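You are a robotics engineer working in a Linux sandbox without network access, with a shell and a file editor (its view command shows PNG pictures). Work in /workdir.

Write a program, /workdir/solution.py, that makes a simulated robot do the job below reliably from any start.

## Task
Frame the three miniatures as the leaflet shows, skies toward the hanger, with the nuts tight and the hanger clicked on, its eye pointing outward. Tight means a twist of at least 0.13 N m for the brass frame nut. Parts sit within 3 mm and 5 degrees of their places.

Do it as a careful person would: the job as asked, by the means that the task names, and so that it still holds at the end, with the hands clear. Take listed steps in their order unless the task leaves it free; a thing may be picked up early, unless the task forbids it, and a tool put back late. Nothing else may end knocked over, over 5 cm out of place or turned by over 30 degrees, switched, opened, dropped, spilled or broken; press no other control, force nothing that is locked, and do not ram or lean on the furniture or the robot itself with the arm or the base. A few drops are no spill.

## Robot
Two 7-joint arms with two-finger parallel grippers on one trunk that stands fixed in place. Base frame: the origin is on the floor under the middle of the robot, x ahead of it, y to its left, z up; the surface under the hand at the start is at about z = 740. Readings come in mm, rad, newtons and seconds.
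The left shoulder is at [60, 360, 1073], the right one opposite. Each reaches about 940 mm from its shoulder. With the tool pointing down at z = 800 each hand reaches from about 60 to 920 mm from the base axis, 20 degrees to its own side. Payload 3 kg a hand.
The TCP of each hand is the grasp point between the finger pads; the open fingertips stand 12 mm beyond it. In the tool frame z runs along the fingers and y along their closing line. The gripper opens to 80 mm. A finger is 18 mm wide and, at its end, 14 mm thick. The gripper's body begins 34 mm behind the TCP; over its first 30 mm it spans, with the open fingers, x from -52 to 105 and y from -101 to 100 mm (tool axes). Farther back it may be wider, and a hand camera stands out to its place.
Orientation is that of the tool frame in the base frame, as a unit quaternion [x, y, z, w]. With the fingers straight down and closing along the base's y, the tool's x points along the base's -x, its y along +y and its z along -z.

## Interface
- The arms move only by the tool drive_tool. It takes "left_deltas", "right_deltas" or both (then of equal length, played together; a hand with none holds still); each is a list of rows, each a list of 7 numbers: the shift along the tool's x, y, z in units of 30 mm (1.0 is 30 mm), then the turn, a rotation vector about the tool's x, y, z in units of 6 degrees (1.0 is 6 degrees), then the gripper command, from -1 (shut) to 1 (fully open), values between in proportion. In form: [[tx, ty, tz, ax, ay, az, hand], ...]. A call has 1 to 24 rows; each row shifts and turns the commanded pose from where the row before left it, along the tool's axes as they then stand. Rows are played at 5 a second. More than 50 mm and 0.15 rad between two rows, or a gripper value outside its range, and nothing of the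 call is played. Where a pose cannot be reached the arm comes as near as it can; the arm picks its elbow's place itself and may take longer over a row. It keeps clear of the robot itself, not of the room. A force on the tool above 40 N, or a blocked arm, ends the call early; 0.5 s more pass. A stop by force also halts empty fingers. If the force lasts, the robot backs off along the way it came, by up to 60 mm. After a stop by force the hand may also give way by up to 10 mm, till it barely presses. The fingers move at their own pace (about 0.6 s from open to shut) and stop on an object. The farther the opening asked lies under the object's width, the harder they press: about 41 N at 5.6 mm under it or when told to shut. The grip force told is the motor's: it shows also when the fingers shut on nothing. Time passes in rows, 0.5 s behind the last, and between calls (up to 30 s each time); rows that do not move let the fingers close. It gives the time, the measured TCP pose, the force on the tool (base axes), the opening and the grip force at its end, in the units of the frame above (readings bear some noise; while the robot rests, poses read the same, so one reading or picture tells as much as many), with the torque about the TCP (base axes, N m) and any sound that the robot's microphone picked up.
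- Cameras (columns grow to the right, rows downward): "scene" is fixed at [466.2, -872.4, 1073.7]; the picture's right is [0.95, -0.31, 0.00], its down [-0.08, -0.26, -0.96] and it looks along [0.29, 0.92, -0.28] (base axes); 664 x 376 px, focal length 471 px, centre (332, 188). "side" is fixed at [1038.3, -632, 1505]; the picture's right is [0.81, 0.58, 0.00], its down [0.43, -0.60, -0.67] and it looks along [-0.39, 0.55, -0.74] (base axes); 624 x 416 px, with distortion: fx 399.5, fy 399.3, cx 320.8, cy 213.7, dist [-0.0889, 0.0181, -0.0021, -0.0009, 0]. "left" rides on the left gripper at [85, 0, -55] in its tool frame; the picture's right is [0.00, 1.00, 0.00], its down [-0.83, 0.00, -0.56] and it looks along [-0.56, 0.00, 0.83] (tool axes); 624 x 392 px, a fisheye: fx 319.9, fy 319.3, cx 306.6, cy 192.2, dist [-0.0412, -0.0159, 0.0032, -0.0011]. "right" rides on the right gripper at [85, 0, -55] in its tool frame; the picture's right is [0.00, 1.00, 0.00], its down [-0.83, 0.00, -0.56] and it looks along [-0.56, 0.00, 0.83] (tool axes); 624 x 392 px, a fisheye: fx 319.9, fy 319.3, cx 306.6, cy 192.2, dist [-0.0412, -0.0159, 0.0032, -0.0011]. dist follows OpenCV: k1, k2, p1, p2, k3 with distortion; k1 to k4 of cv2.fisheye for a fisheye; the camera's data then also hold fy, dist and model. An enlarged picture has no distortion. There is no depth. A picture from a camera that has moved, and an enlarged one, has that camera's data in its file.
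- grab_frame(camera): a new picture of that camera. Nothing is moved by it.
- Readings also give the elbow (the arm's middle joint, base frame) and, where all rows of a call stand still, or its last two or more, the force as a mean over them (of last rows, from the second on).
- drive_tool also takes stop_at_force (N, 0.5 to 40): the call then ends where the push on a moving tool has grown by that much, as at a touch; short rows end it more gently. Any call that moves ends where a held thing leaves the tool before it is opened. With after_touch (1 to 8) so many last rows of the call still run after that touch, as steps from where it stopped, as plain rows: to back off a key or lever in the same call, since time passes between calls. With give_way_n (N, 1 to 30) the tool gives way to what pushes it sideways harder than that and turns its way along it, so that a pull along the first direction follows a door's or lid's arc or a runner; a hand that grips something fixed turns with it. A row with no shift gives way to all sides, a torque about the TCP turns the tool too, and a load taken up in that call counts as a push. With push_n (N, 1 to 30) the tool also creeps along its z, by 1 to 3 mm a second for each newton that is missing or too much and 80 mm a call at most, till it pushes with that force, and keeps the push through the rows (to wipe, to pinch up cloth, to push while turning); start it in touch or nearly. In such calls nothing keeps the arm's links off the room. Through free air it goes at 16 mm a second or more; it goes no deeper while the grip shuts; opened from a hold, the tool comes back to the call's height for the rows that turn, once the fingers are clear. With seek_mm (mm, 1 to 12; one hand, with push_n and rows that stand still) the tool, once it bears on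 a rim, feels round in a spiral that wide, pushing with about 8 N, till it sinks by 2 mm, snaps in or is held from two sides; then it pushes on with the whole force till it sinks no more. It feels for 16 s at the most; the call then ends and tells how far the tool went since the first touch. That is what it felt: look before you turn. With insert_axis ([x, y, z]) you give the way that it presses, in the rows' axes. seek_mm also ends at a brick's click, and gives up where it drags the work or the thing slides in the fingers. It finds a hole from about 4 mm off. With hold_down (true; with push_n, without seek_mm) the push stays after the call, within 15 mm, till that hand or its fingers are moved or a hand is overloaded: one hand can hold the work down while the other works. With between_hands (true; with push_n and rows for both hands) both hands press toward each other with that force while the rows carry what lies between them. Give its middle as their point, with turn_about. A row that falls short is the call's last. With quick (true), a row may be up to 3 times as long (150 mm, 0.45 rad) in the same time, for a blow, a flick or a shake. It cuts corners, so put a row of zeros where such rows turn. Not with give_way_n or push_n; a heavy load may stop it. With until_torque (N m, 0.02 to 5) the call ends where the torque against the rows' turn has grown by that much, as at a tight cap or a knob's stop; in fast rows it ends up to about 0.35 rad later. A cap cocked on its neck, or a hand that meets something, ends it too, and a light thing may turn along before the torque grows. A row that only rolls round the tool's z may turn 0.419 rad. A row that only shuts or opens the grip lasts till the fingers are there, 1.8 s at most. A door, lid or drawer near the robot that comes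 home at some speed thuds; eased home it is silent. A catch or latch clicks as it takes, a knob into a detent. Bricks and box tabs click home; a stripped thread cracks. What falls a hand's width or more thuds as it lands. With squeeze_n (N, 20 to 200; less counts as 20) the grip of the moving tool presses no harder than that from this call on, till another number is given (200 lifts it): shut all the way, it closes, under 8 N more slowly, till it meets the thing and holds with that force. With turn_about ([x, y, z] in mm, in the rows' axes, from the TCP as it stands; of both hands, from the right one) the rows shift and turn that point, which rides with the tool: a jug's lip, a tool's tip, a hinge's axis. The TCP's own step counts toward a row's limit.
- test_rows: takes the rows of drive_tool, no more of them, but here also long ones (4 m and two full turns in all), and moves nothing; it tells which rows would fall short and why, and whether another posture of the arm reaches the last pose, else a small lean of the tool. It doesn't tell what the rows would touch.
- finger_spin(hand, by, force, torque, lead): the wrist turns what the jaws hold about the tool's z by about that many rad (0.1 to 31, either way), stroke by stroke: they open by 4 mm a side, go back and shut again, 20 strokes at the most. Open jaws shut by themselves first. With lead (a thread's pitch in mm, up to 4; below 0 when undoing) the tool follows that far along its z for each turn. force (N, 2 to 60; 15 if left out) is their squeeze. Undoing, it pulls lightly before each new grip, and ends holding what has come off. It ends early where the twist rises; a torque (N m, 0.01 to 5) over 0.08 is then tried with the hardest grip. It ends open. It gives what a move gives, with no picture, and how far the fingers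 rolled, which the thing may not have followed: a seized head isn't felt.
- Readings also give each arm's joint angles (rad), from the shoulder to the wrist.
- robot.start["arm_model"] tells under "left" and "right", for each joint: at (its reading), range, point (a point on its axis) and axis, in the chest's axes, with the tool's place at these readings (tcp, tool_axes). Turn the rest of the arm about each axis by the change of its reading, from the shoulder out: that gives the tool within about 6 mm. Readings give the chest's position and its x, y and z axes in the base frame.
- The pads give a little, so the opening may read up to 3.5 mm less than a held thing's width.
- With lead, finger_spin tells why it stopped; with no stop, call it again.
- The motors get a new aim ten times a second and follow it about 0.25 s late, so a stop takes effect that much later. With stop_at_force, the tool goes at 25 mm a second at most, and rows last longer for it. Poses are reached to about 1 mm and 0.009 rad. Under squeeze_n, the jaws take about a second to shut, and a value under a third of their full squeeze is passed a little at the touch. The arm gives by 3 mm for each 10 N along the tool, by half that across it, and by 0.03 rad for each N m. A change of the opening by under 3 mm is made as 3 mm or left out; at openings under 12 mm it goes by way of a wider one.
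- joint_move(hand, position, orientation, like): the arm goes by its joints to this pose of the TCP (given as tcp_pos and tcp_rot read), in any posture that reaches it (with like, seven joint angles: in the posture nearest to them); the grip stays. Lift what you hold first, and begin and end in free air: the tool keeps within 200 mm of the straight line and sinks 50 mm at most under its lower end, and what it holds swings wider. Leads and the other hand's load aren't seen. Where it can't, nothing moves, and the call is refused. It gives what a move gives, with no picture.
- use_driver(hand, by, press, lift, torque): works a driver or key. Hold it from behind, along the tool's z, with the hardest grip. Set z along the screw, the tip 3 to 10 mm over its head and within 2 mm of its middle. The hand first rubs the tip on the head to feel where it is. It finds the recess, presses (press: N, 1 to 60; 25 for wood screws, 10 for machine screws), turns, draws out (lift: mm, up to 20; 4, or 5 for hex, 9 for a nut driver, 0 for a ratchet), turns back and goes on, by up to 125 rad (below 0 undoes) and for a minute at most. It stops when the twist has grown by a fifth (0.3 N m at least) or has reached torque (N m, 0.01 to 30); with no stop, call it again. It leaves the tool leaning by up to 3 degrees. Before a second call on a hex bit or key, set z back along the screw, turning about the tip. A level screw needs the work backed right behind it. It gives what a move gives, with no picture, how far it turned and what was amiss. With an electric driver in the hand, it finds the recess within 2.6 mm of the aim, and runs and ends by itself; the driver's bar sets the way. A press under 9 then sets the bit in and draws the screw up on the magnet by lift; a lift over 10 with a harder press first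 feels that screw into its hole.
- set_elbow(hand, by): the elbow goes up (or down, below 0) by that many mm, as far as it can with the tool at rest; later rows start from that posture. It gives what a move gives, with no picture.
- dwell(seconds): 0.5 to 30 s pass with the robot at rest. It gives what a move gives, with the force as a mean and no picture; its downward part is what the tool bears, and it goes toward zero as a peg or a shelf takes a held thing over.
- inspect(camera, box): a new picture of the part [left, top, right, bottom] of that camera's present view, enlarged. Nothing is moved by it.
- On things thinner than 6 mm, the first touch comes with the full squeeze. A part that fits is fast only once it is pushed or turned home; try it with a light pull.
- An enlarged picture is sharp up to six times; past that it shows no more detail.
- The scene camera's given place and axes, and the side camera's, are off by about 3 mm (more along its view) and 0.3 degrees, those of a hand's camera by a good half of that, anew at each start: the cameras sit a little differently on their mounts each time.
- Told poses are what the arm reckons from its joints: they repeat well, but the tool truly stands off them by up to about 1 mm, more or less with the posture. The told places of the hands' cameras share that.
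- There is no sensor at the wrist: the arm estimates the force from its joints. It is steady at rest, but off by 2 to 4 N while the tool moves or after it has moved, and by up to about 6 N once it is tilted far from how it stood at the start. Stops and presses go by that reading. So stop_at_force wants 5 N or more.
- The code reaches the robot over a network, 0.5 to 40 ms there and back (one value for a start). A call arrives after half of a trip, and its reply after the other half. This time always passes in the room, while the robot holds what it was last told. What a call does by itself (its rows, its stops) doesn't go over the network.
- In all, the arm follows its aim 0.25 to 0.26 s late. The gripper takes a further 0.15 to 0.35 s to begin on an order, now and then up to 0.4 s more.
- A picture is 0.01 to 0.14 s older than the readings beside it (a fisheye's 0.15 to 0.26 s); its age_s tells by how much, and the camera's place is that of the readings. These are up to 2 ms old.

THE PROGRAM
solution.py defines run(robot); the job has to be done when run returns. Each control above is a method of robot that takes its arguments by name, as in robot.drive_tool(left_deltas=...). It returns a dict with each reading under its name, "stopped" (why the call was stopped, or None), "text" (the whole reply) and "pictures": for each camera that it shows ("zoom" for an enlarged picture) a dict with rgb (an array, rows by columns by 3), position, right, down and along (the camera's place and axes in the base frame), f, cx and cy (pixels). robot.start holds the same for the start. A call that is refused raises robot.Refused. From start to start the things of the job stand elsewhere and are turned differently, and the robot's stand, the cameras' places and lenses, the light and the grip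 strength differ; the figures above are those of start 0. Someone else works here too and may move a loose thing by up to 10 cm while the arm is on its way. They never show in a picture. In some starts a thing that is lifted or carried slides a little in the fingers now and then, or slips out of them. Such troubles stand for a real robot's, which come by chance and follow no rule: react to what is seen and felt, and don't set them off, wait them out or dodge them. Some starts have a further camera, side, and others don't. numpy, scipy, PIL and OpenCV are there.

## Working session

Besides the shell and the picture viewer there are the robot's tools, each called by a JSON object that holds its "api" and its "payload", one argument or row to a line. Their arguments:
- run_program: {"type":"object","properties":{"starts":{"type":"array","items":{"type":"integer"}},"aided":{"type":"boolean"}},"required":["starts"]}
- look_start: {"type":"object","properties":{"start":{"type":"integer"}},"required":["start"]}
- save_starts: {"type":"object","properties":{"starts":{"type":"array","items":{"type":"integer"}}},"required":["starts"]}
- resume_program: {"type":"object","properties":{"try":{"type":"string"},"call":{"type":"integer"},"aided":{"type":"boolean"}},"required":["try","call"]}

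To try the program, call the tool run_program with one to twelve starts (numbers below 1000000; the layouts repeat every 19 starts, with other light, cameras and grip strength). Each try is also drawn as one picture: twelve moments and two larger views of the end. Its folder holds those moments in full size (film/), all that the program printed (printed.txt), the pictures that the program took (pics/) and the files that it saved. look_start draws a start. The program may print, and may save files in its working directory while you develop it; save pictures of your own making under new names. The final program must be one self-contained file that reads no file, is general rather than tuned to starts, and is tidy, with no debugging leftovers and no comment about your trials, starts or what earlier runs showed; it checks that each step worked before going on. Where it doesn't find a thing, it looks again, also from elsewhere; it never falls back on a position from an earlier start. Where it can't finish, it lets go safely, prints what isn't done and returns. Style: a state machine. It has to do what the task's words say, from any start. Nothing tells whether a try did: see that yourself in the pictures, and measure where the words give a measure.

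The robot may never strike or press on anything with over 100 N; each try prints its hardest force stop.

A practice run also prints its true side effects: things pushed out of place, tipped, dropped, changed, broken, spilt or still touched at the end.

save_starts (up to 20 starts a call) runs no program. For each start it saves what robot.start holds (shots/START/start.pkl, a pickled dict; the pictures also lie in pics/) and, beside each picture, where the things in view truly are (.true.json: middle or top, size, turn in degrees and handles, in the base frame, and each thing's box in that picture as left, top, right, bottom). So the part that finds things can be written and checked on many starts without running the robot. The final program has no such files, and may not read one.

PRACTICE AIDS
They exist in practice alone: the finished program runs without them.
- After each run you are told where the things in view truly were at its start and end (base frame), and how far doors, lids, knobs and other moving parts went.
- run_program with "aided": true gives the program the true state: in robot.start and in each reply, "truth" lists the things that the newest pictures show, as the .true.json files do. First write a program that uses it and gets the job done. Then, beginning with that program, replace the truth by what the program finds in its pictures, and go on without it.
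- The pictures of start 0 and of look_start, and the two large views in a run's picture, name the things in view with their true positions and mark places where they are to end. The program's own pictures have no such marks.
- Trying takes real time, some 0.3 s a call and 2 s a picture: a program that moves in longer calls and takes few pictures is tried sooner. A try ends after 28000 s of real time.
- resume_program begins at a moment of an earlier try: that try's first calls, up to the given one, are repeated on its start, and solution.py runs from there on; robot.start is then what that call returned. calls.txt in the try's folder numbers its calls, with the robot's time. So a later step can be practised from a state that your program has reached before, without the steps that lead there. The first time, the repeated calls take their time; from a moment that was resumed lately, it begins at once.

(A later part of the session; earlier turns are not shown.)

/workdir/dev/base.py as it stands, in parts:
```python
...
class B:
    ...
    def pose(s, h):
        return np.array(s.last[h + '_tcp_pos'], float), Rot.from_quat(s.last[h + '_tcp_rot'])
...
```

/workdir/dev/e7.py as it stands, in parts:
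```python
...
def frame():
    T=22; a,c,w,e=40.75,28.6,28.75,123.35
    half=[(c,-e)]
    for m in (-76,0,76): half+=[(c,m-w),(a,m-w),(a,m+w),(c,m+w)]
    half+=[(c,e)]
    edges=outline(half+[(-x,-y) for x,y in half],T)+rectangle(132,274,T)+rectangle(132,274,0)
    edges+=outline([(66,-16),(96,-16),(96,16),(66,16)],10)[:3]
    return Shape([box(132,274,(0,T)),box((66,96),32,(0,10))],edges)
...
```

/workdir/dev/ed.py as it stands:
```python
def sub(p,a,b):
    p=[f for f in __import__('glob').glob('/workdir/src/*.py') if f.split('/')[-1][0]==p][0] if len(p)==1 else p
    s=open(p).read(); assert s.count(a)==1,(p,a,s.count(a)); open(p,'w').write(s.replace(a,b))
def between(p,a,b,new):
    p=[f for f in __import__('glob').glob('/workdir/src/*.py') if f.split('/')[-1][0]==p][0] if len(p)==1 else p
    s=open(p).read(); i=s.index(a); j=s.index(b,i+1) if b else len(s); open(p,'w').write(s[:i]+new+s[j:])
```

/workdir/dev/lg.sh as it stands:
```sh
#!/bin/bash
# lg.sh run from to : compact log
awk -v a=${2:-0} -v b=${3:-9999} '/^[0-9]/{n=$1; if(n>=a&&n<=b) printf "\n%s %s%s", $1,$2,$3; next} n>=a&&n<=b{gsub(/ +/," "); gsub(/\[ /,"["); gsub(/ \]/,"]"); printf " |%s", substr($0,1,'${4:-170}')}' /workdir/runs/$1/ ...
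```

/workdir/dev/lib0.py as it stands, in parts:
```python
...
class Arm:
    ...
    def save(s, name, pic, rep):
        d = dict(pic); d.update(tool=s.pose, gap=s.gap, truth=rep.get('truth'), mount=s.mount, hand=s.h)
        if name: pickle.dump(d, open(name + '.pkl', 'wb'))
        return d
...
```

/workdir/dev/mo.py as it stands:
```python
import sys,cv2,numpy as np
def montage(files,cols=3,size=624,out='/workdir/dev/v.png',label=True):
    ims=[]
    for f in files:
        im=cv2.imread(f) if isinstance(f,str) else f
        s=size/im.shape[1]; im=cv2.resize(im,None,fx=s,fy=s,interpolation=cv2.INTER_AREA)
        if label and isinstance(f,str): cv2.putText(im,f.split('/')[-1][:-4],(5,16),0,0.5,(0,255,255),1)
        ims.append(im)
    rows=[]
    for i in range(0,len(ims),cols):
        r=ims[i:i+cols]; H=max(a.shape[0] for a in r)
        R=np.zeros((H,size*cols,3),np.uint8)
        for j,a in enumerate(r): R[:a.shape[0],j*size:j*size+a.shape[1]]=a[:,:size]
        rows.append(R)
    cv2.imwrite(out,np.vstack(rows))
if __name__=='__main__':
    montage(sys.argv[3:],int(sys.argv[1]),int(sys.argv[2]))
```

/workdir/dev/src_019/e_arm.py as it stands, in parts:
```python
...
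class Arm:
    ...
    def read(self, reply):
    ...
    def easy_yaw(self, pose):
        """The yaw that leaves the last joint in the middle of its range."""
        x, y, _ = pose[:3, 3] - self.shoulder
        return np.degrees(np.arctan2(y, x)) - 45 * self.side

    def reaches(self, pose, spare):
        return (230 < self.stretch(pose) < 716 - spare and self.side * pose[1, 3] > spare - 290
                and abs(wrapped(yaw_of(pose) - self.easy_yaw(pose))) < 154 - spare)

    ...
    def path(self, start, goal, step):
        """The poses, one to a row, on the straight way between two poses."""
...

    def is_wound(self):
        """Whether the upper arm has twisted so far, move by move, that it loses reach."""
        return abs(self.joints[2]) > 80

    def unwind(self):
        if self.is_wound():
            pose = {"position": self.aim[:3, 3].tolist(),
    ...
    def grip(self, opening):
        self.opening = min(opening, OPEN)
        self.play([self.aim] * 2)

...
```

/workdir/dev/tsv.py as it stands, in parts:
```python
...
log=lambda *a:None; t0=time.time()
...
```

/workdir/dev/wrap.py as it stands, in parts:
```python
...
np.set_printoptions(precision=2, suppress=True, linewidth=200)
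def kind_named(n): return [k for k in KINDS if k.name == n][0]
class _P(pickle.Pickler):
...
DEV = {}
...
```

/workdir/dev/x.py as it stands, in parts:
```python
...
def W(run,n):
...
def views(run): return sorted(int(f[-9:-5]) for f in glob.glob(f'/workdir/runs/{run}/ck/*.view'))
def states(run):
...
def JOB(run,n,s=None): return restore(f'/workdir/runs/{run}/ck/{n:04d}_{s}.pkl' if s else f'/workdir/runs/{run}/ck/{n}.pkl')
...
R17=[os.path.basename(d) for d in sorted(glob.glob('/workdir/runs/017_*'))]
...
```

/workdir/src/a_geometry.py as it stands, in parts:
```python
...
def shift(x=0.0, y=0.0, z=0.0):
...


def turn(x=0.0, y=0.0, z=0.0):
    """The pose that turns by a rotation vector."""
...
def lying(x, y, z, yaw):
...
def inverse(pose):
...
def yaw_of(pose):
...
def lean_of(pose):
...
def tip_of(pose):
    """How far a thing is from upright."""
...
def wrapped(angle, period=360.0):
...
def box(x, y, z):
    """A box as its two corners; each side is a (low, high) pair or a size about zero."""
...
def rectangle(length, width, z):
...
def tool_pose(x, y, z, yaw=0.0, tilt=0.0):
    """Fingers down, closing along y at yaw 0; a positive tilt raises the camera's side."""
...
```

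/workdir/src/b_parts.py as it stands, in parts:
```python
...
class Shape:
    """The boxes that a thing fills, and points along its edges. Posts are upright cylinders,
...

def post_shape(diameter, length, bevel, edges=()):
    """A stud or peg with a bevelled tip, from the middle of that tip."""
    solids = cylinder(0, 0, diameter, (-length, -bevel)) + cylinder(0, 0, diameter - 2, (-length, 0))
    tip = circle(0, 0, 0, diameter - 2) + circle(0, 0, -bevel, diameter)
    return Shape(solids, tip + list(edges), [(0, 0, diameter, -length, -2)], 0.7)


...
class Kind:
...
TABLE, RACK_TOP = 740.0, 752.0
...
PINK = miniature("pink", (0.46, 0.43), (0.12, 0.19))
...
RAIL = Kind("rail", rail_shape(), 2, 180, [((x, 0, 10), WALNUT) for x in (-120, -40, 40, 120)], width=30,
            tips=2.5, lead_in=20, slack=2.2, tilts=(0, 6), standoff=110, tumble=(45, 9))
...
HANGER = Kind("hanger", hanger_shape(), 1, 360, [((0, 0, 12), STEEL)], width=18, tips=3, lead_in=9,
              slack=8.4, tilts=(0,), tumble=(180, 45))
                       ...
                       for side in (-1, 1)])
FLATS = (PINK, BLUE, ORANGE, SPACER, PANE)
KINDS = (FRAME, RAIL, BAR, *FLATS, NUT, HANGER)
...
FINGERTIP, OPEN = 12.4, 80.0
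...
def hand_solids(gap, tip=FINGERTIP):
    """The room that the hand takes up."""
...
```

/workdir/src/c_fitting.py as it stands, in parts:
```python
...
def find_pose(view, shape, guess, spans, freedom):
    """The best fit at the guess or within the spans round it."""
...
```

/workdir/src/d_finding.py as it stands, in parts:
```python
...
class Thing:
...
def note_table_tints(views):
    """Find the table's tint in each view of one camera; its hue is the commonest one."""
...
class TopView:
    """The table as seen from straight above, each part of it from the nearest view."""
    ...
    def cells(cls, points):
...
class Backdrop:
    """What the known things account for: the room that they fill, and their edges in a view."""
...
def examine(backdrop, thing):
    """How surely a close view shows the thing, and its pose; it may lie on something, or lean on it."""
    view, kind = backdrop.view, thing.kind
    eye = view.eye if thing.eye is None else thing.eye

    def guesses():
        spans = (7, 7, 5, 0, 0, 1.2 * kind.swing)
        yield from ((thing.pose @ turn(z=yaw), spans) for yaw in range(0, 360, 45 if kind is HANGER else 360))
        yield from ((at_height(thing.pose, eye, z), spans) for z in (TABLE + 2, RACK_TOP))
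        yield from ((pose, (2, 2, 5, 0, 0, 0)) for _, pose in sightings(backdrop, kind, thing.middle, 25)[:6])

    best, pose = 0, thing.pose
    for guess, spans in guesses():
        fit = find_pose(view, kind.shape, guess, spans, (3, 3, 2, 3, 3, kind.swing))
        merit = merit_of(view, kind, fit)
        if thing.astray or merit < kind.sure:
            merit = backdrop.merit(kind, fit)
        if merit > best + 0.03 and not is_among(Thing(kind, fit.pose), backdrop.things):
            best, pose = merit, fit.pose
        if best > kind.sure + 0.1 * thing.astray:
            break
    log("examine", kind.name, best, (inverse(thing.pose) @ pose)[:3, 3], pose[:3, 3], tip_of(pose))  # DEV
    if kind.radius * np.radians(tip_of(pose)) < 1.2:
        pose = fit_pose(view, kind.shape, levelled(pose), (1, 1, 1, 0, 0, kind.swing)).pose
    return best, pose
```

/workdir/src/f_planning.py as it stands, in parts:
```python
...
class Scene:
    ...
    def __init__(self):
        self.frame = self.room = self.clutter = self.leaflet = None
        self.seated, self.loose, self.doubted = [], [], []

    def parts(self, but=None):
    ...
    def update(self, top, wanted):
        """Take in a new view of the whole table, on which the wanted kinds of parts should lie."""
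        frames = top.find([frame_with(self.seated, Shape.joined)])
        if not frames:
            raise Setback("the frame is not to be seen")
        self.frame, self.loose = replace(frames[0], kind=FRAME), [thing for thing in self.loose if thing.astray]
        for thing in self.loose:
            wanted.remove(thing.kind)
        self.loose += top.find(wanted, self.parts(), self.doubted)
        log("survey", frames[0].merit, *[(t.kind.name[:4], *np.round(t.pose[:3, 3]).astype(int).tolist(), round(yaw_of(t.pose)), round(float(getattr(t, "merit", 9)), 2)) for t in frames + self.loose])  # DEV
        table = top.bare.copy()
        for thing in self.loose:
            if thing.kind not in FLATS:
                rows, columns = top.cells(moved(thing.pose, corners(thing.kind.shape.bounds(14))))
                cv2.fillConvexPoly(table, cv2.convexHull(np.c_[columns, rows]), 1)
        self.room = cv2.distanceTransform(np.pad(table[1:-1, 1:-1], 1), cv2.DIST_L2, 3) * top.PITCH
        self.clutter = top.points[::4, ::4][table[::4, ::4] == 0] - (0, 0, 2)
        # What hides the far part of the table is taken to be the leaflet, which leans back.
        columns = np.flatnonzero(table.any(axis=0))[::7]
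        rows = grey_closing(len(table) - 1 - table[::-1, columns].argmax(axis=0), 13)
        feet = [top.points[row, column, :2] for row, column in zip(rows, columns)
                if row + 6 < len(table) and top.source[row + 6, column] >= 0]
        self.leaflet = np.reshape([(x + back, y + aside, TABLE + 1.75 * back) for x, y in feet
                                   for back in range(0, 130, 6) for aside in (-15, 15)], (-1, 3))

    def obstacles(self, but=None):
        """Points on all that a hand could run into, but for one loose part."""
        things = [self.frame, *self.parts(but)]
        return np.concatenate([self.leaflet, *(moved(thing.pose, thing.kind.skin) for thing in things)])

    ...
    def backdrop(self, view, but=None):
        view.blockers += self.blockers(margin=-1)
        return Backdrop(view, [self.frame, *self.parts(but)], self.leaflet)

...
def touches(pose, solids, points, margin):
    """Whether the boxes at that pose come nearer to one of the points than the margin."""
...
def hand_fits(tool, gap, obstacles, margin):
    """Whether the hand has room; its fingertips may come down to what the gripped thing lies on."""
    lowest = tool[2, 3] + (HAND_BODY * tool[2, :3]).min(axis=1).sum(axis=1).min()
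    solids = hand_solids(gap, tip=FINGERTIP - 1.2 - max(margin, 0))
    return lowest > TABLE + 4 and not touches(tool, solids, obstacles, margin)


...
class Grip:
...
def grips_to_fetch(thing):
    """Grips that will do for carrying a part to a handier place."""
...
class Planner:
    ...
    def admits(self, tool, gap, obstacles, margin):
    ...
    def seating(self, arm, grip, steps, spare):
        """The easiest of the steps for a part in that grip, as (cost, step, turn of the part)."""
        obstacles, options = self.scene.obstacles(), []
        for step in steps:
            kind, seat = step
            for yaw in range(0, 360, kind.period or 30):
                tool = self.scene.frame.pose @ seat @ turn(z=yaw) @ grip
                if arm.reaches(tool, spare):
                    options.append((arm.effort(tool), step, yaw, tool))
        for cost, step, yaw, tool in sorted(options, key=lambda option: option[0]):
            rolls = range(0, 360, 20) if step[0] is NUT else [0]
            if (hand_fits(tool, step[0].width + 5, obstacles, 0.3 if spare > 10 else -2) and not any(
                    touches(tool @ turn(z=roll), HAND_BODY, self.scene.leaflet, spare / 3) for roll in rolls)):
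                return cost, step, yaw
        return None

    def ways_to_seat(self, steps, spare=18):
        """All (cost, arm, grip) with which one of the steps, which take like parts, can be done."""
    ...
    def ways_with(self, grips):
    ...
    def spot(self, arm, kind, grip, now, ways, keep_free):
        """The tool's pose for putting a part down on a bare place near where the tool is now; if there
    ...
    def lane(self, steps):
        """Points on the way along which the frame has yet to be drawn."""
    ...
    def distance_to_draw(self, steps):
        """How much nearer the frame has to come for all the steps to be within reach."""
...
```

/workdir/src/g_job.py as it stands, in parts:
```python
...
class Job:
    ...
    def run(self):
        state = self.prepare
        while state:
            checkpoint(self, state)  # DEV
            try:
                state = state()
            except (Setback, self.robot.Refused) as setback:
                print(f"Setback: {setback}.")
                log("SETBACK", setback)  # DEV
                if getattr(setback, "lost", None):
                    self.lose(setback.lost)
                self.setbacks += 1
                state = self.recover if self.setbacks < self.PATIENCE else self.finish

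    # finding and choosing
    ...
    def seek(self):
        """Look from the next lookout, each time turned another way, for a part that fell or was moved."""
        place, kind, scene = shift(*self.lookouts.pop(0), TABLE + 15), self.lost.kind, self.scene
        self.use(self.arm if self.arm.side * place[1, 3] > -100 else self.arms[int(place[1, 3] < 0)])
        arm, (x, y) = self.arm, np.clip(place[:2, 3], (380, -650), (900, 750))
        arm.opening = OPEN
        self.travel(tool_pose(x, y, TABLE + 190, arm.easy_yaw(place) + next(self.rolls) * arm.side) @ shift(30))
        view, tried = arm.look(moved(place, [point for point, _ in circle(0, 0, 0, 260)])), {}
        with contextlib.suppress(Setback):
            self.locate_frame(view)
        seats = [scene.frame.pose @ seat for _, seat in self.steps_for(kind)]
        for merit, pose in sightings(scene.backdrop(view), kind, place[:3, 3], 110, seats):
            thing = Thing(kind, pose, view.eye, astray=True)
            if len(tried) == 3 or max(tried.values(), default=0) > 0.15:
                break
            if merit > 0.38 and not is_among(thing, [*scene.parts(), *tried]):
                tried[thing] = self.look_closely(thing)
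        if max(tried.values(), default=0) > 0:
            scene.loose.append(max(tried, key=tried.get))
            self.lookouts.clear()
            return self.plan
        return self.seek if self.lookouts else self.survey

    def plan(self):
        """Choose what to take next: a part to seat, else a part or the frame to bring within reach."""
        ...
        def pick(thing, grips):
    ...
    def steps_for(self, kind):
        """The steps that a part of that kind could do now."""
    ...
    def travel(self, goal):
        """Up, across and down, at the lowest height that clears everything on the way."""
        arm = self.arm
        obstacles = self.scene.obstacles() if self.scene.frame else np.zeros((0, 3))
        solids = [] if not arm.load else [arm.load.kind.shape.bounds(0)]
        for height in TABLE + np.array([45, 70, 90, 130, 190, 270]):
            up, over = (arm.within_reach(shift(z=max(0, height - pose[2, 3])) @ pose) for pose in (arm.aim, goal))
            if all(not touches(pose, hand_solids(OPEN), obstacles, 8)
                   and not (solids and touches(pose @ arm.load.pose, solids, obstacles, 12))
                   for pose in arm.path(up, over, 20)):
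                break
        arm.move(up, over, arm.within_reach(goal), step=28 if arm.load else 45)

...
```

```bash
cd /workdir && python3 - <<'E'
exec(open('dev/ed.py').read())
sub('b','''def post_shape(''','''def rack_shape():
    strips = [(row + side, 0, 0) for row in (-112, 0, 112) for side in (-28, 28)]
    edges = [np.add(edge, strip) for strip in strips for edge in rectangle(8.3, 254, 12)]
    return Shape([box(8.3, 254, (0, 12)) + strip for strip in strips], edges + rectangle(301, 260, 2), spacing=3)


def post_shape(''')
sub('b','''FLATS = (PINK,''','''RACK = Kind("rack", rack_shape(), 1, 180, [])
FLATS = (PINK,''')
sub('f','''self.frame = self.room''','''self.frame = self.rack = self.room''')
sub('f','''        table = top.bare.copy()
''','''        self.rack = self.rack or top.rack_under([thing for thing in self.loose if thing.kind in FLATS])
        table = top.bare.copy()
''')
sub('f','range(0, 130, 6)','range(0, 160, 6)')
sub('f','''        things = [self.frame, *self.parts(but)]
''','''        things = [self.frame, self.rack, *self.parts(but)]
''')
sub('f','''Backdrop(view, [self.frame, *self.parts(but)]''','''Backdrop(view, [self.frame, self.rack, *self.parts(but)]''')
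E
sed -i 's/for k in KINDS if k.name == n/for k in (*KINDS, RACK) if k.name == n/' dev/wrap.py
awk '/def matches/{f=1} /def tint_miss/{f=0} f' src/d_finding.py | sed -n 22,200p
```

```text
            best_yaw[score > best] = yaw
            best = np.maximum(best, score)
        points, source, on_table = (a[::stride, ::stride] for a in (self.points, self.source, self.on_table))
        peaks = (best == cv2.dilate(best, np.ones((9, 9)))) & (best > 25 * count) & on_table
        for cell in sorted(map(tuple, np.argwhere(peaks)), key=lambda cell: -best[cell]):
            view = self.views[source[cell]]
            pose = lying(*points[cell], best_yaw[cell]) @ shift(z=-shape.points[on_top, 2].max())
            yield view, at_height(pose, view.eye, max(pose[2, 3], TABLE))

    def sightings(self, kind, count, known, doubted):
        """What may be things of that kind, as (merit, thing); it goes on till so many are sure."""
        found = []
        for view, guess in itertools.islice(self.matches(kind), 100):
            sure = [thing for merit, thing in found if merit > 0.88]
            if len(sure) >= count or len(found) > count + 12:
                break
            if unlikeness(view, kind, guess) > 1.5 or is_known(kind, guess, [*known, *sure]):
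                continue
            freedom = (3, 3, kind.radius / 20, 0, 0, kind.swing)
            fit = find_pose(view, kind.shape, guess, (3, 3, 0, 0, 0, kind.swing), freedom)
            thing = Thing(kind, fit.pose, view.eye)
            alone = self.bare[self.cells(moved(fit.pose, corners(kind.shape.bounds(5))))].mean() ** 3
            merit = fit.support - 0.4 * unlikeness(view, kind, fit.pose) ** 2 + 0.2 * alone
            found.append((merit - 0.3 * count_near(thing, doubted), thing))
        return found

    def find(self, wanted, known=(), doubted=()):
        """The likeliest things of the wanted kinds, other than the known ones."""
        found, sightings = [], []
        for kind in dict.fromkeys(wanted):
            sightings += self.sightings(kind, wanted.count(kind), known, doubted)
        for merit, thing in sorted(sightings, key=lambda sighting: -sighting[0]):
            is_missing = sum(other.kind is thing.kind for other in found) < wanted.count(thing.kind)
            if merit > 0.2 and is_missing and not is_known(thing.kind, thing.pose, [*known, *found]):
                found.append(thing)
                thing.merit = merit  # DEV
        return found


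def count_near(thing, others):
    return sum(other.kind is thing.kind and apart(other.pose, thing.pose) < 15 for other in others)


def at_height(pose, eye, z):
    """The pose, slid to that height along the line of sight."""
    ray = pose[:3, 3] - eye
    return shift(*ray * (z - pose[2, 3]) / ray[2]) @ pose


def is_known(kind, pose, things):
    """Whether one of the things lies in that place, and might be mistaken for that kind."""
    for thing in things:
        offset = np.abs(inverse(thing.pose) @ pose)[:2, 3]
        if thing.kind is kind or (kind, thing.kind) == (BAR, RAIL):
            if (offset < 0.8 * thing.kind.shape.bounds(0)[1, :2]).all():
                return True
        elif abs(thing.kind.radius - kind.radius) < 20 and offset.max() < 10:
            return True
    return False


def is_among(thing, others):
    """Whether a thing is only another sighting of one of the others."""
    for other in others:
        surveyed = other.eye is not None
        if other.kind is thing.kind or (surveyed and other.kind in FLATS and thing.kind in FLATS):
            offset = np.abs(other.middle - thing.middle) @ (1, 1, 0.3)
            askew = np.linalg.norm(np.cross(other.pose[:3, 0], thing.pose[:3, 0])) * bool(thing.kind.period)
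            if offset + askew * thing.kind.radius < (15 if surveyed or thing.kind not in FLATS else 5):
                return True
    return False
```

```bash
cd /workdir && dev/lg.sh 019_start14 45 135 130; cat dev/sh.py
```

```text
47 align[1] | INJECT blue miniature | SETBACK the blue miniature slipped out of the fingers
51 seek[1] | examine blue miniature 0.98 [0.06 -0.04 -0.25] [711.55 200.18 768.83] 19.68
54 plan[1] | SETBACK no hand can get at the blue miniature
55 seek[1] | examine blue miniature 0.98 [-8.36 2.88 11.41] [711.31 200.21 768.88] 19.83
58 plan[1] | pick left blue miniature [711.98 199.69 802.42] -90.3 0.0 586.87 -2.5 [-0. -25.]
58 look[1] | examine blue miniature 0.96 [0.17 -0.13 -0.04] [711.46 200.1 768.77] 19.78
65 seek[1] | examine blue miniature 0.94 [-0.1 -0.09 -0.23] [711.39 197.16 761.56] 7.14
68 plan[1] | SETBACK no hand can get at the blue miniature
69 seek[1] | examine blue miniature 0.94 [-0.05 -0.09 -0.29] [711.22 196.98 761.98] 7.21
72 plan[1] | pick left blue miniature [711.53 197.01 784.44] 4.13 0.0 589.3 -2.5 [-0. -25.]
72 look[1] | examine blue miniature 0.97 [-0.06 0.19 0.18] [711.17 197.16 762.17] 7.28
79 seek[1] | examine blue miniature 0.94 [-1.9 1.83 9.34] [711.16 173.72 761.85] 9.0
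82 plan[1] | pick left blue miniature [711.53 173.59 786.59] -86.18 0.0 595.02 0.8 [-0. -25.]
82 look[1] | examine blue miniature 0.95 [-0.1 0.23 -0.1] [711.03 173.95 761.78] 8.86
89 seek[1] | examine blue miniature 0.7 [-6.9 1.11 3.71] [705.97 151.57 755.81] 25.77 | examine blue miniature 0.73 [-5.93 -3.39 -8.73] [706.38 151.68 755.99] 24.89 | examine blue miniature 0.73 [13.97 -8.38 -19.32] [712.55 151.39 754.32] 13.27
94 seek[1] | examine blue miniature 0.84 [-0.09 -0.62 -0.72] [711.66 153.15 759.85] 10.2
97 plan[1] | pick left blue miniature [712.09 153.06 785.22] -86.09 0.0 601.61 -2.5 [21.65 -12.5]
97 look[1] | examine blue miniature 0.96 [-0.19 0.5 0.69] [711.55 153.6 760.58] 10.24
104 seek[1] | examine blue miniature 0.72 [-0.34 0.22 0.51] [715.18 151.13 759.03] 9.47 | examine blue miniature 0.77 [-17.98 0.4 1.44] [710.73 150.41 757.68] 20.29
108 plan[1] | SETBACK the work makes no headway
109 survey[1] | survey 0.88 ('fram', 725, 150, 743, 0, 0.88) ('blue', 711, 150, 758, 3, 9.0) ('rail', 591, 133, 740, -88, 1.27) ('rail', 535, 114
127 plan[1] | pick left blue miniature [724.9 151. 764.37] 1.54 11.53 655.79 0.8 None
127 look[1] | examine blue miniature 0.83 [3.87 0.45 2.83] [715.3 151.19 759.] 9.49
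129 plan[1] | SETBACK no hand can get at the blue miniature
130 seek[1] | examine blue miniature 0.71 [0.14 0.23 0.96] [711.01 151.07 758.55] 18.88 | examine blue miniature 0.77 [11.86 -4.53 -14.23] [715.26 151.27 758.3] 9.31
134 plan[1] | pick left blue miniature [715.66 151.3 782.16] 4.47 0.0 605.93 -2.5 [21.65 -12.5]
134 look[1] | examine blue miniature 0.94 [-0.26 -0.31 0.74] [715.14 150.96 759.08] 9.43
exec(open('/workdir/dev/x.py').read())
# sh.py run:n ... : last view before state n with the astray things drawn
ims=[]
for a in sys.argv[1:]:
    r,n=a.split(':'); r=r.replace('s','_start'); n=int(n)
    f=sorted(glob.glob(f'/workdir/runs/{r}/ck/{n:04d}_*.pkl'),key=os.path.getmtime)
    f=[x for x in f if 'recover' not in x and 'seek' not in x] or f
    j=restore(f[0]); v=W(r,max(x for x in views(r) if x<=n)); im=raw(v)
    for t in j.scene.loose:
        if t.astray:
            for p in v.project(moved(t.pose,t.kind.shape.points))[::2]: cv2.circle(im,(int(p[0]),int(p[1])),1,(255,0,255),-1)
            print(a,t.kind.name,(inverse(j.scene.frame.pose)@t.pose)[:3,3],'mid',t.middle,'tip',round(tip_of(t.pose)),'roll',round(roll_of(t.pose)),'yaw',round(yaw_of(t.pose)),[(x['centre'],x['tilt']) for x in v.picture.get('truth') or [] if np.hypot(*(x['centre']-t.middle)[:2])<30 and t.kind.name.split()[0] in x['name']])
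    cv2.putText(im,a,(5,25),0,.9,(0,255,255),2); ims.append(im)
montage(ims,min(4,len(ims)),450)
```

```bash
cd /workdir && python3 - <<'E'
exec(open('dev/ed.py').read())
sub('d','''

def count_near(''','''
    def rack_under(self, flats):
        """The rack, on which the flat parts lie three by three."""
        middle = np.median([thing.middle for thing in flats], axis=0)
        guess = lying(*middle[:2], TABLE, np.median([wrapped(yaw_of(thing.pose), 180) for thing in flats]))
        view = self.views[self.source[self.cells(middle[None])][0]]
        fit = find_pose(view, RACK.shape, guess, (12, 12, 0, 0, 0, 4), (5, 5, 0.1, 0, 0, 1))
        log("rack", fit.support, fit.pose[:3, 3], yaw_of(fit.pose), (fit.pose - guess)[:2, 3], yaw_of(guess))  # DEV
        return Thing(RACK, fit.pose)


def count_near(''')
E
cat dev/tsv.py; python3 dev/sh.py 019s14:54 019s14:68 019s14:82 019s14:129 019s8:52 019s54:190 019s54:213 019s54:178
```

```text
exec(open('/workdir/dev/x.py').read())
import collections; T=collections.defaultdict(list); F=collections.defaultdict(list)
runs=[os.path.basename(d) for d in sorted(glob.glob('/workdir/runs/'+(sys.argv[2] if len(sys.argv)>2 else '01[679]')+'_*'))][int(sys.argv[1])::2]
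log=lambda *a:None; t0=time.time()
for r in runs:
    st=[s for s in states(r) if s[1]=='survey'][0]; vs=[W(r,n) for n in st[2]]; note_table_tints(vs[:4]); note_table_tints(vs[4:])
    top=TopView(vs); old=JOB(r,st[3]).scene; s=Scene(); s.update(top,[k for k,_ in LEAFLET]+list(KINDS[1:]))
    truth=[x for v in vs+[W(r,n) for n in views(r)[10:12]] for x in v.picture.get('truth') or []]
    for k in KINDS[1:]:
        got=[t for t in [s.frame]+s.loose if t.kind is k]
        for i,t in enumerate(got):
            tr=[x['centre'] for x in truth if k.name.split()[0] in x['name'] and k in FLATS] or [o.pose[:3,3] for o in [old.frame]+old.loose if o.kind is k]
            ok=any(np.hypot(*(c-t.pose[:3,3])[:2])<10 for c in tr)
            (T if ok else F)[k.name].append(round(float(t.merit),2))
            if not ok and i<k.count: print(r,'differs',k.name,t.pose[:3,3],round(t.merit,2))
        if len(got)<k.count: print(r,'lacks',k.name)
for k in KINDS:
    if T[k.name]: print(k.name[:6],'T',sorted(T[k.name])[:3],round(np.median(T[k.name]),2),'F',sorted(F[k.name])[-3:])
print((time.time()-t0)/len(runs))
019s14:54 blue miniature [-13.5   50.67  26.69] mid [712.21 199.67 771.16] tip 20 roll 12 yaw 0 [([712.0, 200.0, 771.0], 20)]
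019s14:68 blue miniature [-13.65  47.64  19.42] mid [711.7  197.2  764.01] tip 7 roll 0 yaw 4 [([711.0, 198.0, 764.0], 7)]
019s14:82 blue miniature [-13.92  24.2   19.74] mid [711.53 173.59 764.29] tip 9 roll 3 yaw 4 [([712.0, 174.0, 764.0], 9)]
019s14:129 blue miniature [-9.23  1.23 16.43] mid [715.7  151.2  761.44] tip 9 roll 1 yaw 5 [([716.0, 152.0, 761.0], 9)]
019s8:52 blue miniature [-36.24 178.12   9.49] mid [618.97 378.99 754.06] tip 19 roll 19 yaw -2 [([619.0, 379.0, 754.0], 19)]Traceback (most recent call last):
  File "/workdir/dev/sh.py", line 8, in <module>
    j=restore(f[0]); v=W(r,max(x for x in views(r) if x<=n)); im=raw(v)
              ~^^^
IndexError: list index out of range
```

View /workdir/dev/v.png

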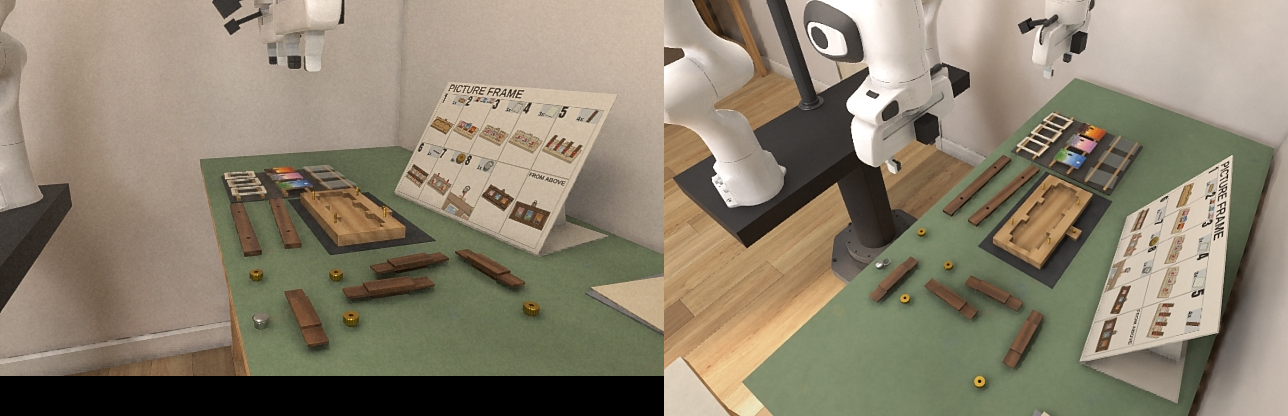

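```bash
cd /workdir && cat >> dev/x.py <<'E'
@functools.cache
def rack_of(r):
    f=f'/tmp/rack_{r}.npy'
    if not os.path.exists(f):
        st=[s for s in states(r) if s[1]=='survey'][0]; vs=[W(r,n) for n in st[2]]; note_table_tints(vs[:4]); note_table_tints(vs[4:])
        np.save(f,TopView(vs).rack_under([t for t in JOB(r,st[3]).scene.loose if t.kind in FLATS]).pose)
    return Thing(RACK,np.load(f))
def PJ(r,n):
    j=JOB(r,n,'plan')
    if not getattr(j.scene,'rack',None): j.scene.rack=rack_of(r)
    if not hasattr(j.scene,'doubted'): j.scene.doubted=[]
    return j
R19=[os.path.basename(d) for d in sorted(glob.glob('/workdir/runs/019_*'))]
E
cat > dev/t.py <<'E'
exec(open('/workdir/dev/x.py').read())
for r in R19+R17: rack_of(r)
r='019_start14'
for n in (54,68,82,129):
    j=PJ(r,n); t=[t for t in j.scene.loose if t.astray][0]; P=j.planner
    G=grips_to_fetch(t); ob=j.scene.obstacles(but=t); a=j.arms[0]
    print(n,len(G),[sum(a.reaches(t.pose@g.pose,9) and P.admits(t.pose@g.pose,59,ob,m) for g in G) for m in (.8,-2.5)],len(j.shunned),j.picks)
    ways=list(P.ways_to_seat(j.steps_for(t.kind),18)); print(' ways',len(ways))
    f=P.pick([t],P.ways_with(G),-2.5,3)
    if f: print(' spot',P.spot(f.arm,t.kind,f.grip,f.tool,ways,P.lane(j.steps)) is not None,(inverse(f.grip.pose))[:3,3],lean_of(f.grip.pose))
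E
OMP_NUM_THREADS=1 python3 dev/t.py
```

```text
rack 0.68 [664.18 409.12 740.  ] -0.01 [-0.39 -6.03] -0.08
rack 0.6 [663.76 460.31 739.97] 0.16 [ 3.25 -1.62] -0.03
rack 0.64 [664.48 459.63 740.  ] 0.09 [-4.84  3.34] 0.15
rack 0.65 [716.47 460.2  740.18] 0.25 [-1.08  0.31] 0.18
rack 0.62 [514.33 510.18 739.94] 0.13 [ 0.24 -3.19] 0.81
rack 0.6 [715.16 359.64 740.03] 0.06 [0.24 5.17] -0.21
rack 0.69 [564.28 509.18 739.99] -0.33 [-0.73 -0.62] -0.41
rack 0.61 [513.71 409.68 739.99] 0.18 [-1.29 -1.02] 0.16
rack 0.57 [665.34 459.73 740.04] -0.03 [-1.34  0.01] -0.11
rack 0.66 [614.31 509.65 740.05] 0.06 [-0.98  0.65] 0.05
rack 0.67 [664.43 409.2  740.05] -0.01 [ 0.89 -6.14] -0.01
rack 0.7 [563.86 509.41 740.03] 0.09 [-0.54 -1.12] 0.09
rack 0.74 [614.44 309.51 740.03] -0.06 [-0.23  5.98] -0.12
rack 0.67 [513.21 409.85 739.94] 0.15 [-1.78 -1.54] -0.09
rack 0.66 [513.02 457.91 739.83] 0.09 [-1.   -0.27] -0.81
rack 0.59 [614.51 409.01 739.9 ] -0.07 [-0.96 -0.21] -0.26
rack 0.62 [663.88 459.71 739.94] 0.01 [ 0.43 -0.09] -0.37
rack 0.65 [513.95 509.1  739.87] -0.12 [ 0.53 -3.77] 0.43
rack 0.68 [615.01 407.3  740.  ] -0.19 [-0.36  0.21] -0.33
rack 0.65 [614.73 509.56 740.07] 0.04 [-0.83  0.71] 0.09
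54 50 [np.int64(42), np.int64(45)] 0 1
 ways 0
 spot True [0.   0.61 6.96] 12.118815587606946
68 50 [42, 50] 1 3
 ways 0
 spot True [ 0.   0.  12.9] 0.0
82 100 [np.int64(94), np.int64(96)] 2 5
 ways 0
 spot True [ 0.    0.18 11.19] 3.4910451212558846
129 50 [np.int64(29), np.int64(46)] 4 9
 ways 0
 spot True [ 0.   0.  12.9] 0.0
```

```bash
cd /workdir && python3 - <<'E'
exec(open('dev/ed.py').read())
sub('f','''        obstacles, options = self.scene.obstacles(), []
        for step in steps:''','''        stray = next((thing for thing in self.scene.loose if thing.astray and thing.kind is steps[0][0]), None)
        obstacles, options = self.scene.obstacles(but=stray), []
        for step in steps:''')
E
cat > dev/tplan.py <<'E'
exec(open('/workdir/dev/x.py').read())
def checkpoint(*a): pass
for r in eval(sys.argv[1]):
    Ls=open(f'runs/{r}/log.txt').read().split('\n'); last=None
    for i,l in enumerate(Ls):
        if 'no hand can' in l:
            n=int(Ls[i-1].split()[0]); j=PJ(r,n); k=j.steps[0][0]
            ts=[t for t in j.scene.loose if t.kind is k]; t=([t for t in ts if t.astray] or ts)[0]
            if t.middle[0]>860 and k is HANGER or (last is not None and np.linalg.norm(last-t.middle)<2): continue
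            last=t.middle
            print(r,n,k.name[:6],t.astray,(inverse(j.scene.frame.pose)@t.pose)[:3,3].round(),'tip',round(tip_of(t.pose)),'yaw',round(yaw_of(t.pose)),end=' -> ')
            j.picks=0
            try: j.plan()
            except Setback as e: print(e)
E
OMP_NUM_THREADS=1 python3 dev/tplan.py R19 | cut -c1-190
```

```text
019_start11 432 rail True [55.  2.  7.] tip 5 yaw -89 -> pick left rail [755.71 103.45 773.47] -88.79 0.0 659.84 -2.5 [25.  0.]
019_start11 447 rail True [ 52. -12.   7.] tip 2 yaw -89 -> pick left rail [752.03  89.51 776.82] -88.76 0.0 660.87 -2.5 [25.  0.]
019_start11 511 rail True [ 13. -12.  40.] tip 136 yaw 98 -> pick left rail [707.18  94.69 804.34] -81.93 0.0 614.36 -2.5 [-29.77  -3.74]
019_start11 517 rail True [ 52. -21.   0.] tip 1 yaw -82 -> no hand can get at the rail
019_start11 600 rail True [ 52. -16.  -4.] tip 0 yaw 98 -> no hand can get at the rail
019_start14 54 blue m True [-13.  51.  27.] tip 20 yaw 0 -> pick left blue miniature [713.4  199.6  775.54] 2.93 15.21 644.77 0.8 None
019_start14 68 blue m True [-14.  48.  19.] tip 7 yaw 4 -> pick left blue miniature [712.99 197.34 774.36] 4.14 7.14 615.38 0.8 None
019_start14 129 blue m True [-9.  1. 16.] tip 9 yaw 5 -> pick left blue miniature [717.42 151.23 771.72] 4.53 9.49 640.75 0.8 None
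019_start23 777 hanger True [165. -26.  24.] tip 45 yaw -116 -> pick left hanger [722.13 168.72 794.82] -25.84 16.0 557.95 -2.5 [-29.84  -3.09]
019_start23 782 hanger True [266.  33.  24.] tip 47 yaw -162 -> no hand can get at the hanger
019_start23 786 hanger True [247.  22.   7.] tip 67 yaw 169 -> no hand can get at the hanger
019_start45 256 pane True [ 4. 85. 13.] tip 8 yaw -3 -> pick left pane [777.97 141.1  776.79] -92.6 33.0 654.86 -2.5 [21.65 12.5 ]
019_start45 266 pane True [ 2. 85. 17.] tip 7 yaw -3 -> pick left pane [776.25 137.49 780.41] 87.47 16.0 656.89 -2.5 [21.65 12.5 ]
019_start51 309 bar True [-82.  34.  21.] tip 70 yaw 72 -> pick left bar [551.39 233.56 797.78] -18.31 0.0 424.7 -2.5 [-25.   0.]
019_start51 365 bar True [-156.   48.   58.] tip 113 yaw -122 -> pick left bar [459.33 248.8  833.62] -31.85 0.0 327.92 -2.5 [-25.   0.]
019_start51 416 bar True [-138.   84.   23.] tip 117 yaw 55 -> pick left bar [479.62 284.27 800.79] -35.37 0.0 344.42 -2.5 [-25.   0.]
019_start51 423 bar True [-153.   65.   40.] tip 121 yaw -71 -> pick left bar [464.03 265.69 814.09] -71.02 0.0 330.78 -2.5 [-25.   0.]
019_start51 453 bar True [-195.   36.   25.] tip 106 yaw 117 -> pick left bar [421.29 235.31 797.58] -63.2 0.0 301.84 -2.5 [25.  0.]
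019_start51 461 bar True [-142.   24.   37.] tip 103 yaw -48 -> pick left bar [474.64 224.42 816.16] -48.46 0.0 351.59 -2.5 [-25.   0.]
019_start54 731 nut False [ 50. -63.  -1.] tip 0 yaw 0 -> no hand can get at the nut
019_start8 52 blue m True [-36. 178.   9.] tip 19 yaw -2 -> pick left blue miniature [618.97 378.99 778.31] -1.81 0.0 479.29 -2.5 [-21.65 -12.5 ]
```

```bash
cd /workdir && grep -n "SETBACK\|INJECT" runs/019_start21/log.txt | cut -c1-100 | head -30; dev/lg.sh 019_start54 600 640 110
```

```text
24:   INJECT nut
25:   SETBACK the nut slipped out of the fingers
201:   INJECT pane
202:   SETBACK the pane slipped out of the fingers
213:   SETBACK the fingers landed on something beside the rail
221:   SETBACK the pane is not where it was seen
229:   SETBACK the pane is not where it was seen
244:   SETBACK the fingers landed on something beside the pane
257:   SETBACK there is no room to put the rail down
265:   SETBACK the work makes no headway
273:   SETBACK the pane is not where it was seen
281:   SETBACK the pane is not where it was seen
330:   INJECT bar
331:   SETBACK the bar slipped out of the fingers
363:   INJECT bar
364:   SETBACK the bar slipped out of the fingers
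396:   INJECT bar
397:   SETBACK the bar slipped out of the fingers
439:   INJECT bar
440:   SETBACK the bar slipped out of the fingers
559:   INJECT nut
560:   SETBACK the nut slipped out of the fingers
607:   SETBACK the nut slipped out of the fingers
686:   INJECT hanger
687:   SETBACK the hanger slipped out of the fingers
695:   SETBACK the hanger is not where it was seen
604 align[17] | INJECT nut | SETBACK the nut slipped out of the fingers
608 seek[17] | examine nut 0.82 [1.16 0.41 1.08] [508.53 32.82 743.18] 0.69
611 plan[17] | pick right nut [507.14 32.76 759.67] 12.87 8.0 496.93 0.8 None
611 look[17] | examine nut 0.78 [-1.22 -0.42 -1.83] [508.95 31.92 741.66] 0.35
614 grasp[17] | settle 0 [0.25 0.48 1.01] -0.22 | grasp 24.5 [0.25 -0.32 26.91] stopped in row 3 (ri | SETBACK the fingers landed on something beside the nut
618 seek[17] | examine nut 0.86 [-0.63 0.86 -3.49] [508.7 32.08 741.09] 1.8
621 plan[17] | pick left nut [507.01 31.72 757.71] -176.77 8.0 460.78 0.8 None
621 look[17] | examine nut 0.73 [-3.01 -12.13 15.4] [495.88 34.1 756.92] 119.81
625 plan[17] | pick left nut [502.41 34.45 759.41] -176.99 16.0 440.24 0.8 None
625 look[17] | examine nut 0.8 [0.82 5.49 18.23] [509.24 32.68 743.41] 0.35
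627 plan[17] | pick right nut [508.2 32.78 759.7] 176.94 8.0 501.71 0.8 None
627 look[17] | examine nut 0.78 [-1.18 -1.57 -1.09] [510.47 31.12 742.43] 0.38
632 plan[17] | pick left nut [509.29 31.05 758.56] -173.11 8.0 463.71 0.8 None
632 look[17] | examine nut 0.65 [1.51 1.16 1.38] [509.09 32.55 743.76] 0.8 | SETBACK the nut is not where it was seen
638 seek[17] | examine nut 0.84 [-0.03 -0.22 -0.32] [509.21 32.46 742.45] 2.04
```

```bash
cd /workdir && dev/lg.sh 019_start21 225 300 120 | cut -c1-330; python3 dev/sh.py 019s54:611 019s54:614 019s54:627 019s54:632;  awk '$1>=614 && $1<=617' runs/019_start54/log_calls.txt | cut -c1-120
```

```text
226 grasp[8] | settle 2 [-0.52 0.21 -0.34] -0.1 | grasp 68.0 [-0.32 0.01 -0.14] 
233 align[8] | INJECT pane | SETBACK the pane slipped out of the fingers
238 seek[8] | examine pane 0.94 [-4.7 0.16 -1.38] [778. 121.36 758.] 5.79
241 plan[8] | pick left rail [638. 142.61 754.71] -91.54 0.0 541.19 0.8 None
241 look[8] | examine rail 0.88 [0.47 0.28 0.85] [637.74 143.09 740.65] 1.18
243 grasp[8] | settle 0 [-0.13 0.49 0.25] -0.19 | grasp 42 [1.27 0.49 7.45] stopped in row 5 (le | SETBACK the fingers landed on something beside the rail
247 seek[8] | examine rail 1.0 [0.03 0.53 -0.77] [655.99 168.73 740.56] 0.64
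250 plan[8] | pick left pane [777.86 121.33 777.26] -78.43 0.0 674.45 -2.5 [-21.65 -12.5]
250 look[8] | examine pane 0.71 [-1.14 -1.3 3.35] [778.52 122.79 761.45] 4.09 | SETBACK the pane is not where it was seen
253 seek[8] | examine pane 0.76 [0.29 -17.06 -30.16] [777.39 120.2 753.92] 9.87
256 plan[8] | pick left pane [777.52 120.4 777.27] 9.39 0.0 674.42 0.8 [-21.65 -12.5]
256 look[8] | examine pane 0.74 [8.99 1.86 6.77] [786.58 124.3 759.29] 4.52 | SETBACK the pane is not where it was seen
259 seek[8] | examine pane 0.79 [8.24 -15.42 -14.78] [777.74 121.71 759.79] 4.35
262 plan[8] | pick left pane [789.66 123.98 773.64] 12.83 4.42 700.4 0.8 None
262 look[8] | examine pane 0.85 [2.42 -0.32 -0.79] [775.36 121.52 758.84] 8.32
264 plan[8] | pick left pane [775.79 122.38 771.84] -169.4 3.4 666.44 0.8 None
264 look[8] | examine pane 0.88 [-0.09 -0.13 -0.74] [775.21 121.32 758.13] 6.52
267 grasp[8] | settle 0 [-0.25 0.05 -0.35] -0.34 | grasp 59.5 [0.45 -0.25 10.05] stopped in row 8 (le | SETBACK the fingers landed on something beside the pane
271 seek[8] | examine pane 0.93 [0.71 -0.48 3.83] [778.46 121.68 759.36] 3.27
274 plan[8] | pick left rail [655.82 168.73 755.46] -91.96 0.64 547.15 0.8 None
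274 look[8] | examine rail 0.9 [-0.27 -1.01 0.42] [654.99 169.04 740.97] 0.43
276 grasp[8] | settle 0 [-0.02 0.26 -0.56] -0.22 | grasp 33.5 [-0.22 0.26 0.14] 
281 set_down[8] | SETBACK there is no room to put the rail down
282 survey[8] | survey 0.9 ('fram', 775, 122, 743, -169, 0.9) ('nut', 589, 161, 741, -46, 9.0) ('pane', 778, 122, 759, -168, 9.0) ('rai
019s54:611 nut [-78.85 -32.48   0.21] mid [508.27  33.01 749.98] tip 0 roll 0 yaw 103 []
019s54:614 nut [-78.28 -33.54  -1.58] mid [508.87  31.97 748.2 ] tip 0 roll 0 yaw 103 []
019s54:627 nut [-77.79 -32.83   0.25] mid [509.35  32.72 750.02] tip 0 roll 0 yaw 72 []
019s54:632 nut [-76.78 -34.41  -0.89] mid [510.43  31.19 748.88] tip 0 roll 0 yaw 97 []
615 drive_tool right [507.2, 33.3, 814.3] [1.8, 1.5, 0.0] [-0.3, 0.09, 0.0] 24.2 q [23, 31, 17] stops so far: 2, the har
616 drive_tool right [508.0, 32.2, 784.9] [0.7, 2.9, 1.8] [-0.32, -0.15, 0.1] 24.0 q [24, 35, 16] stops so far: 2, the h
617 drive_tool right [508.0, 31.4, 784.8] [0.0, -1.0, 1.5] [-0.27, -0.14, 0.01] 24.2 q [24, 35, 15] stops so far: 2, the
```

View /workdir/dev/v.png

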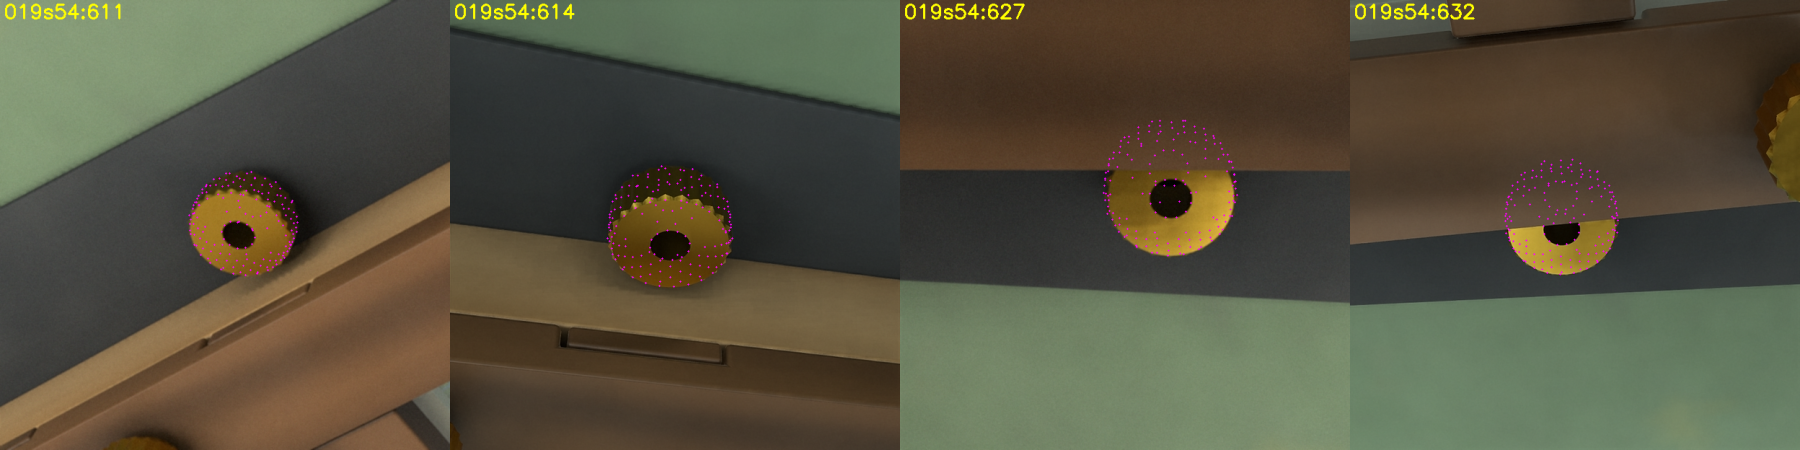

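```bash
cd /workdir && python3 - <<'E'
exec(open('dev/ed.py').read())
sub('f','''    """Whether the hand has room; its fingertips may come down to what the gripped thing lies on."""''','''    """Whether the hand has room to come down; its fingertips may reach what the gripped thing lies on."""''')
sub('f','''    return lowest > TABLE + 4 and not touches(tool, solids, obstacles, margin)''','''    heights = (0, 10, 20) if lean_of(tool) > 2 else (0,)
    return lowest > TABLE + 4 and not any(touches(shift(z=z) @ tool, solids, obstacles, margin) for z in heights)''')
sub('d','''    return best, pose''','''    alike = [pose @ turn(z=yaw) for yaw in range(0, 360, kind.period or 1)]
    return best, min(alike, key=lambda pose: np.linalg.norm(pose - thing.pose))''')
sub('e','''    def is_wound(self):
        """Whether the upper arm has twisted so far, move by move, that it loses reach."""
        return abs(self.joints[2]) > 80

    def unwind(self):
        if self.is_wound():''','''    def winding(self):
        """How far the upper arm has twisted, move by move; toward a right angle it loses reach."""
        return abs(self.joints[2])

    def unwind(self):
        if self.winding() > 35:''')
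sub('g','self.arm.is_wound():','self.arm.winding() > 70:')
sub('g','''                state = self.recover if self.setbacks < self.PATIENCE else self.finish
''','''                state = self.survey if state == self.recover else self.recover
                state = state if self.setbacks < self.PATIENCE else self.finish
''')
sub('g','''        self.travel(tool_pose(x, y, TABLE + 190, arm.easy_yaw(place) + next(self.rolls) * arm.side) @ shift(30))
''','''        lookout = tool_pose(x, y, TABLE + 190, arm.easy_yaw(place) + next(self.rolls) * arm.side) @ shift(30)
        while touches(lookout, hand_solids(OPEN), scene.leaflet, 40):
            lookout = shift(-10) @ lookout
        self.travel(lookout)
''')
sub('g','[45, 70, 90, 130, 190, 270]','[45, 70, 90, 130, 190, 250, 310]')
E
cat > dev/t.py <<'E'
exec(open('/workdir/dev/x.py').read())
r='019_start21'; j=JOB(r,281,'set_down'); j.scene.rack=rack_of(r); a=j.arm; P=j.planner
print(P.distance_to_draw(j.steps), a.pose[:3,3], yaw_of(a.pose), a.load.pose)
g=Grip(inverse(a.load.pose),a.load.gap,0)
print(P.spot(a,RAIL,g,a.pose,[],P.lane(j.steps)))
print(P.spot(a,RAIL,g,a.pose,[],np.zeros((0,3))))
im=cv2.cvtColor(np.uint8(j.scene.room*6),cv2.COLOR_GRAY2BGR)
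for pts,c in ((P.lane(j.steps),(255,0,0)),(j.scene.obstacles(),(0,0,255))): im[TopView.cells(pts)]=c
cv2.imwrite('dev/v.png',im[::-1,::-1])
E
OMP_NUM_THREADS=1 python3 dev/t.py; dev/lg.sh 019_start21 0 226 100 | grep "pick\|set_down" | cut -c1-130
```

```text
72 [654.6 169.5 786.6] -92.2689005076633 [[-1.    0.   -0.   -0.35]
 [ 0.    1.   -0.    0.  ]
 [ 0.   -0.   -1.   15.14]
 [ 0.    0.    0.    1.  ]]
None
[[  0.04   1.    -0.   642.01]
 [  1.    -0.04  -0.   170.35]
 [ -0.     0.    -1.   755.19]
 [  0.     0.     0.     1.  ]]
22 plan[0] | pick left frame [840.95 252.83 772.05] 9.67 0.0 706.59 0.8 None
34 plan[0] | pick left nut [705.6 77.97 756.33] -75.0 0.0 626.29 0.8 None
42 set_down[0] | INJECT nut | SETBACK the nut slipped out of the fingers
49 plan[0] | pick left frame [817.65 252.94 770.48] 10.88 0.37 682.68 0.8 None
63 plan[0] | pick left pink miniature [716.57 459.89 769.62] 0.15 8.0 611.58 0.8 None
83 plan[1] | pick left blue miniature [717.55 371.09 764.3] 0.24 0.0 578.67 0.8 None
104 plan[2] | pick left orange miniature [718.51 548.56 760.96] -0.85 0.0 606.12 0.8 None
125 plan[3] | pick left spacer [602.67 373.29 765.01] 0.28 0.0 465.94 0.8 None
147 plan[4] | pick left spacer [604.45 459.52 765.62] 0.18 0.0 476.16 0.8 None
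165 plan[5] | pick left spacer [602.55 532.93 766.81] -0.96 8.0 468.71 0.8 None
181 plan[6] | pick left pane [827.64 361.12 763.82] -3.46 0.0 687.31 0.8 None
203 plan[7] | pick left pane [826.24 480.04 764.79] 4.29 0.0 694.99 0.8 None
224 plan[8] | pick left pane [822.98 559.54 767.09] 3.11 8.0 682.64 0.8 NoneTraceback (most recent call last):
  File "<stdin>", line 18, in <module>
  File "<string>", line 3, in sub
AssertionError: ('/workdir/src/g_job.py', 'self.arm.is_wound():', 0)
```

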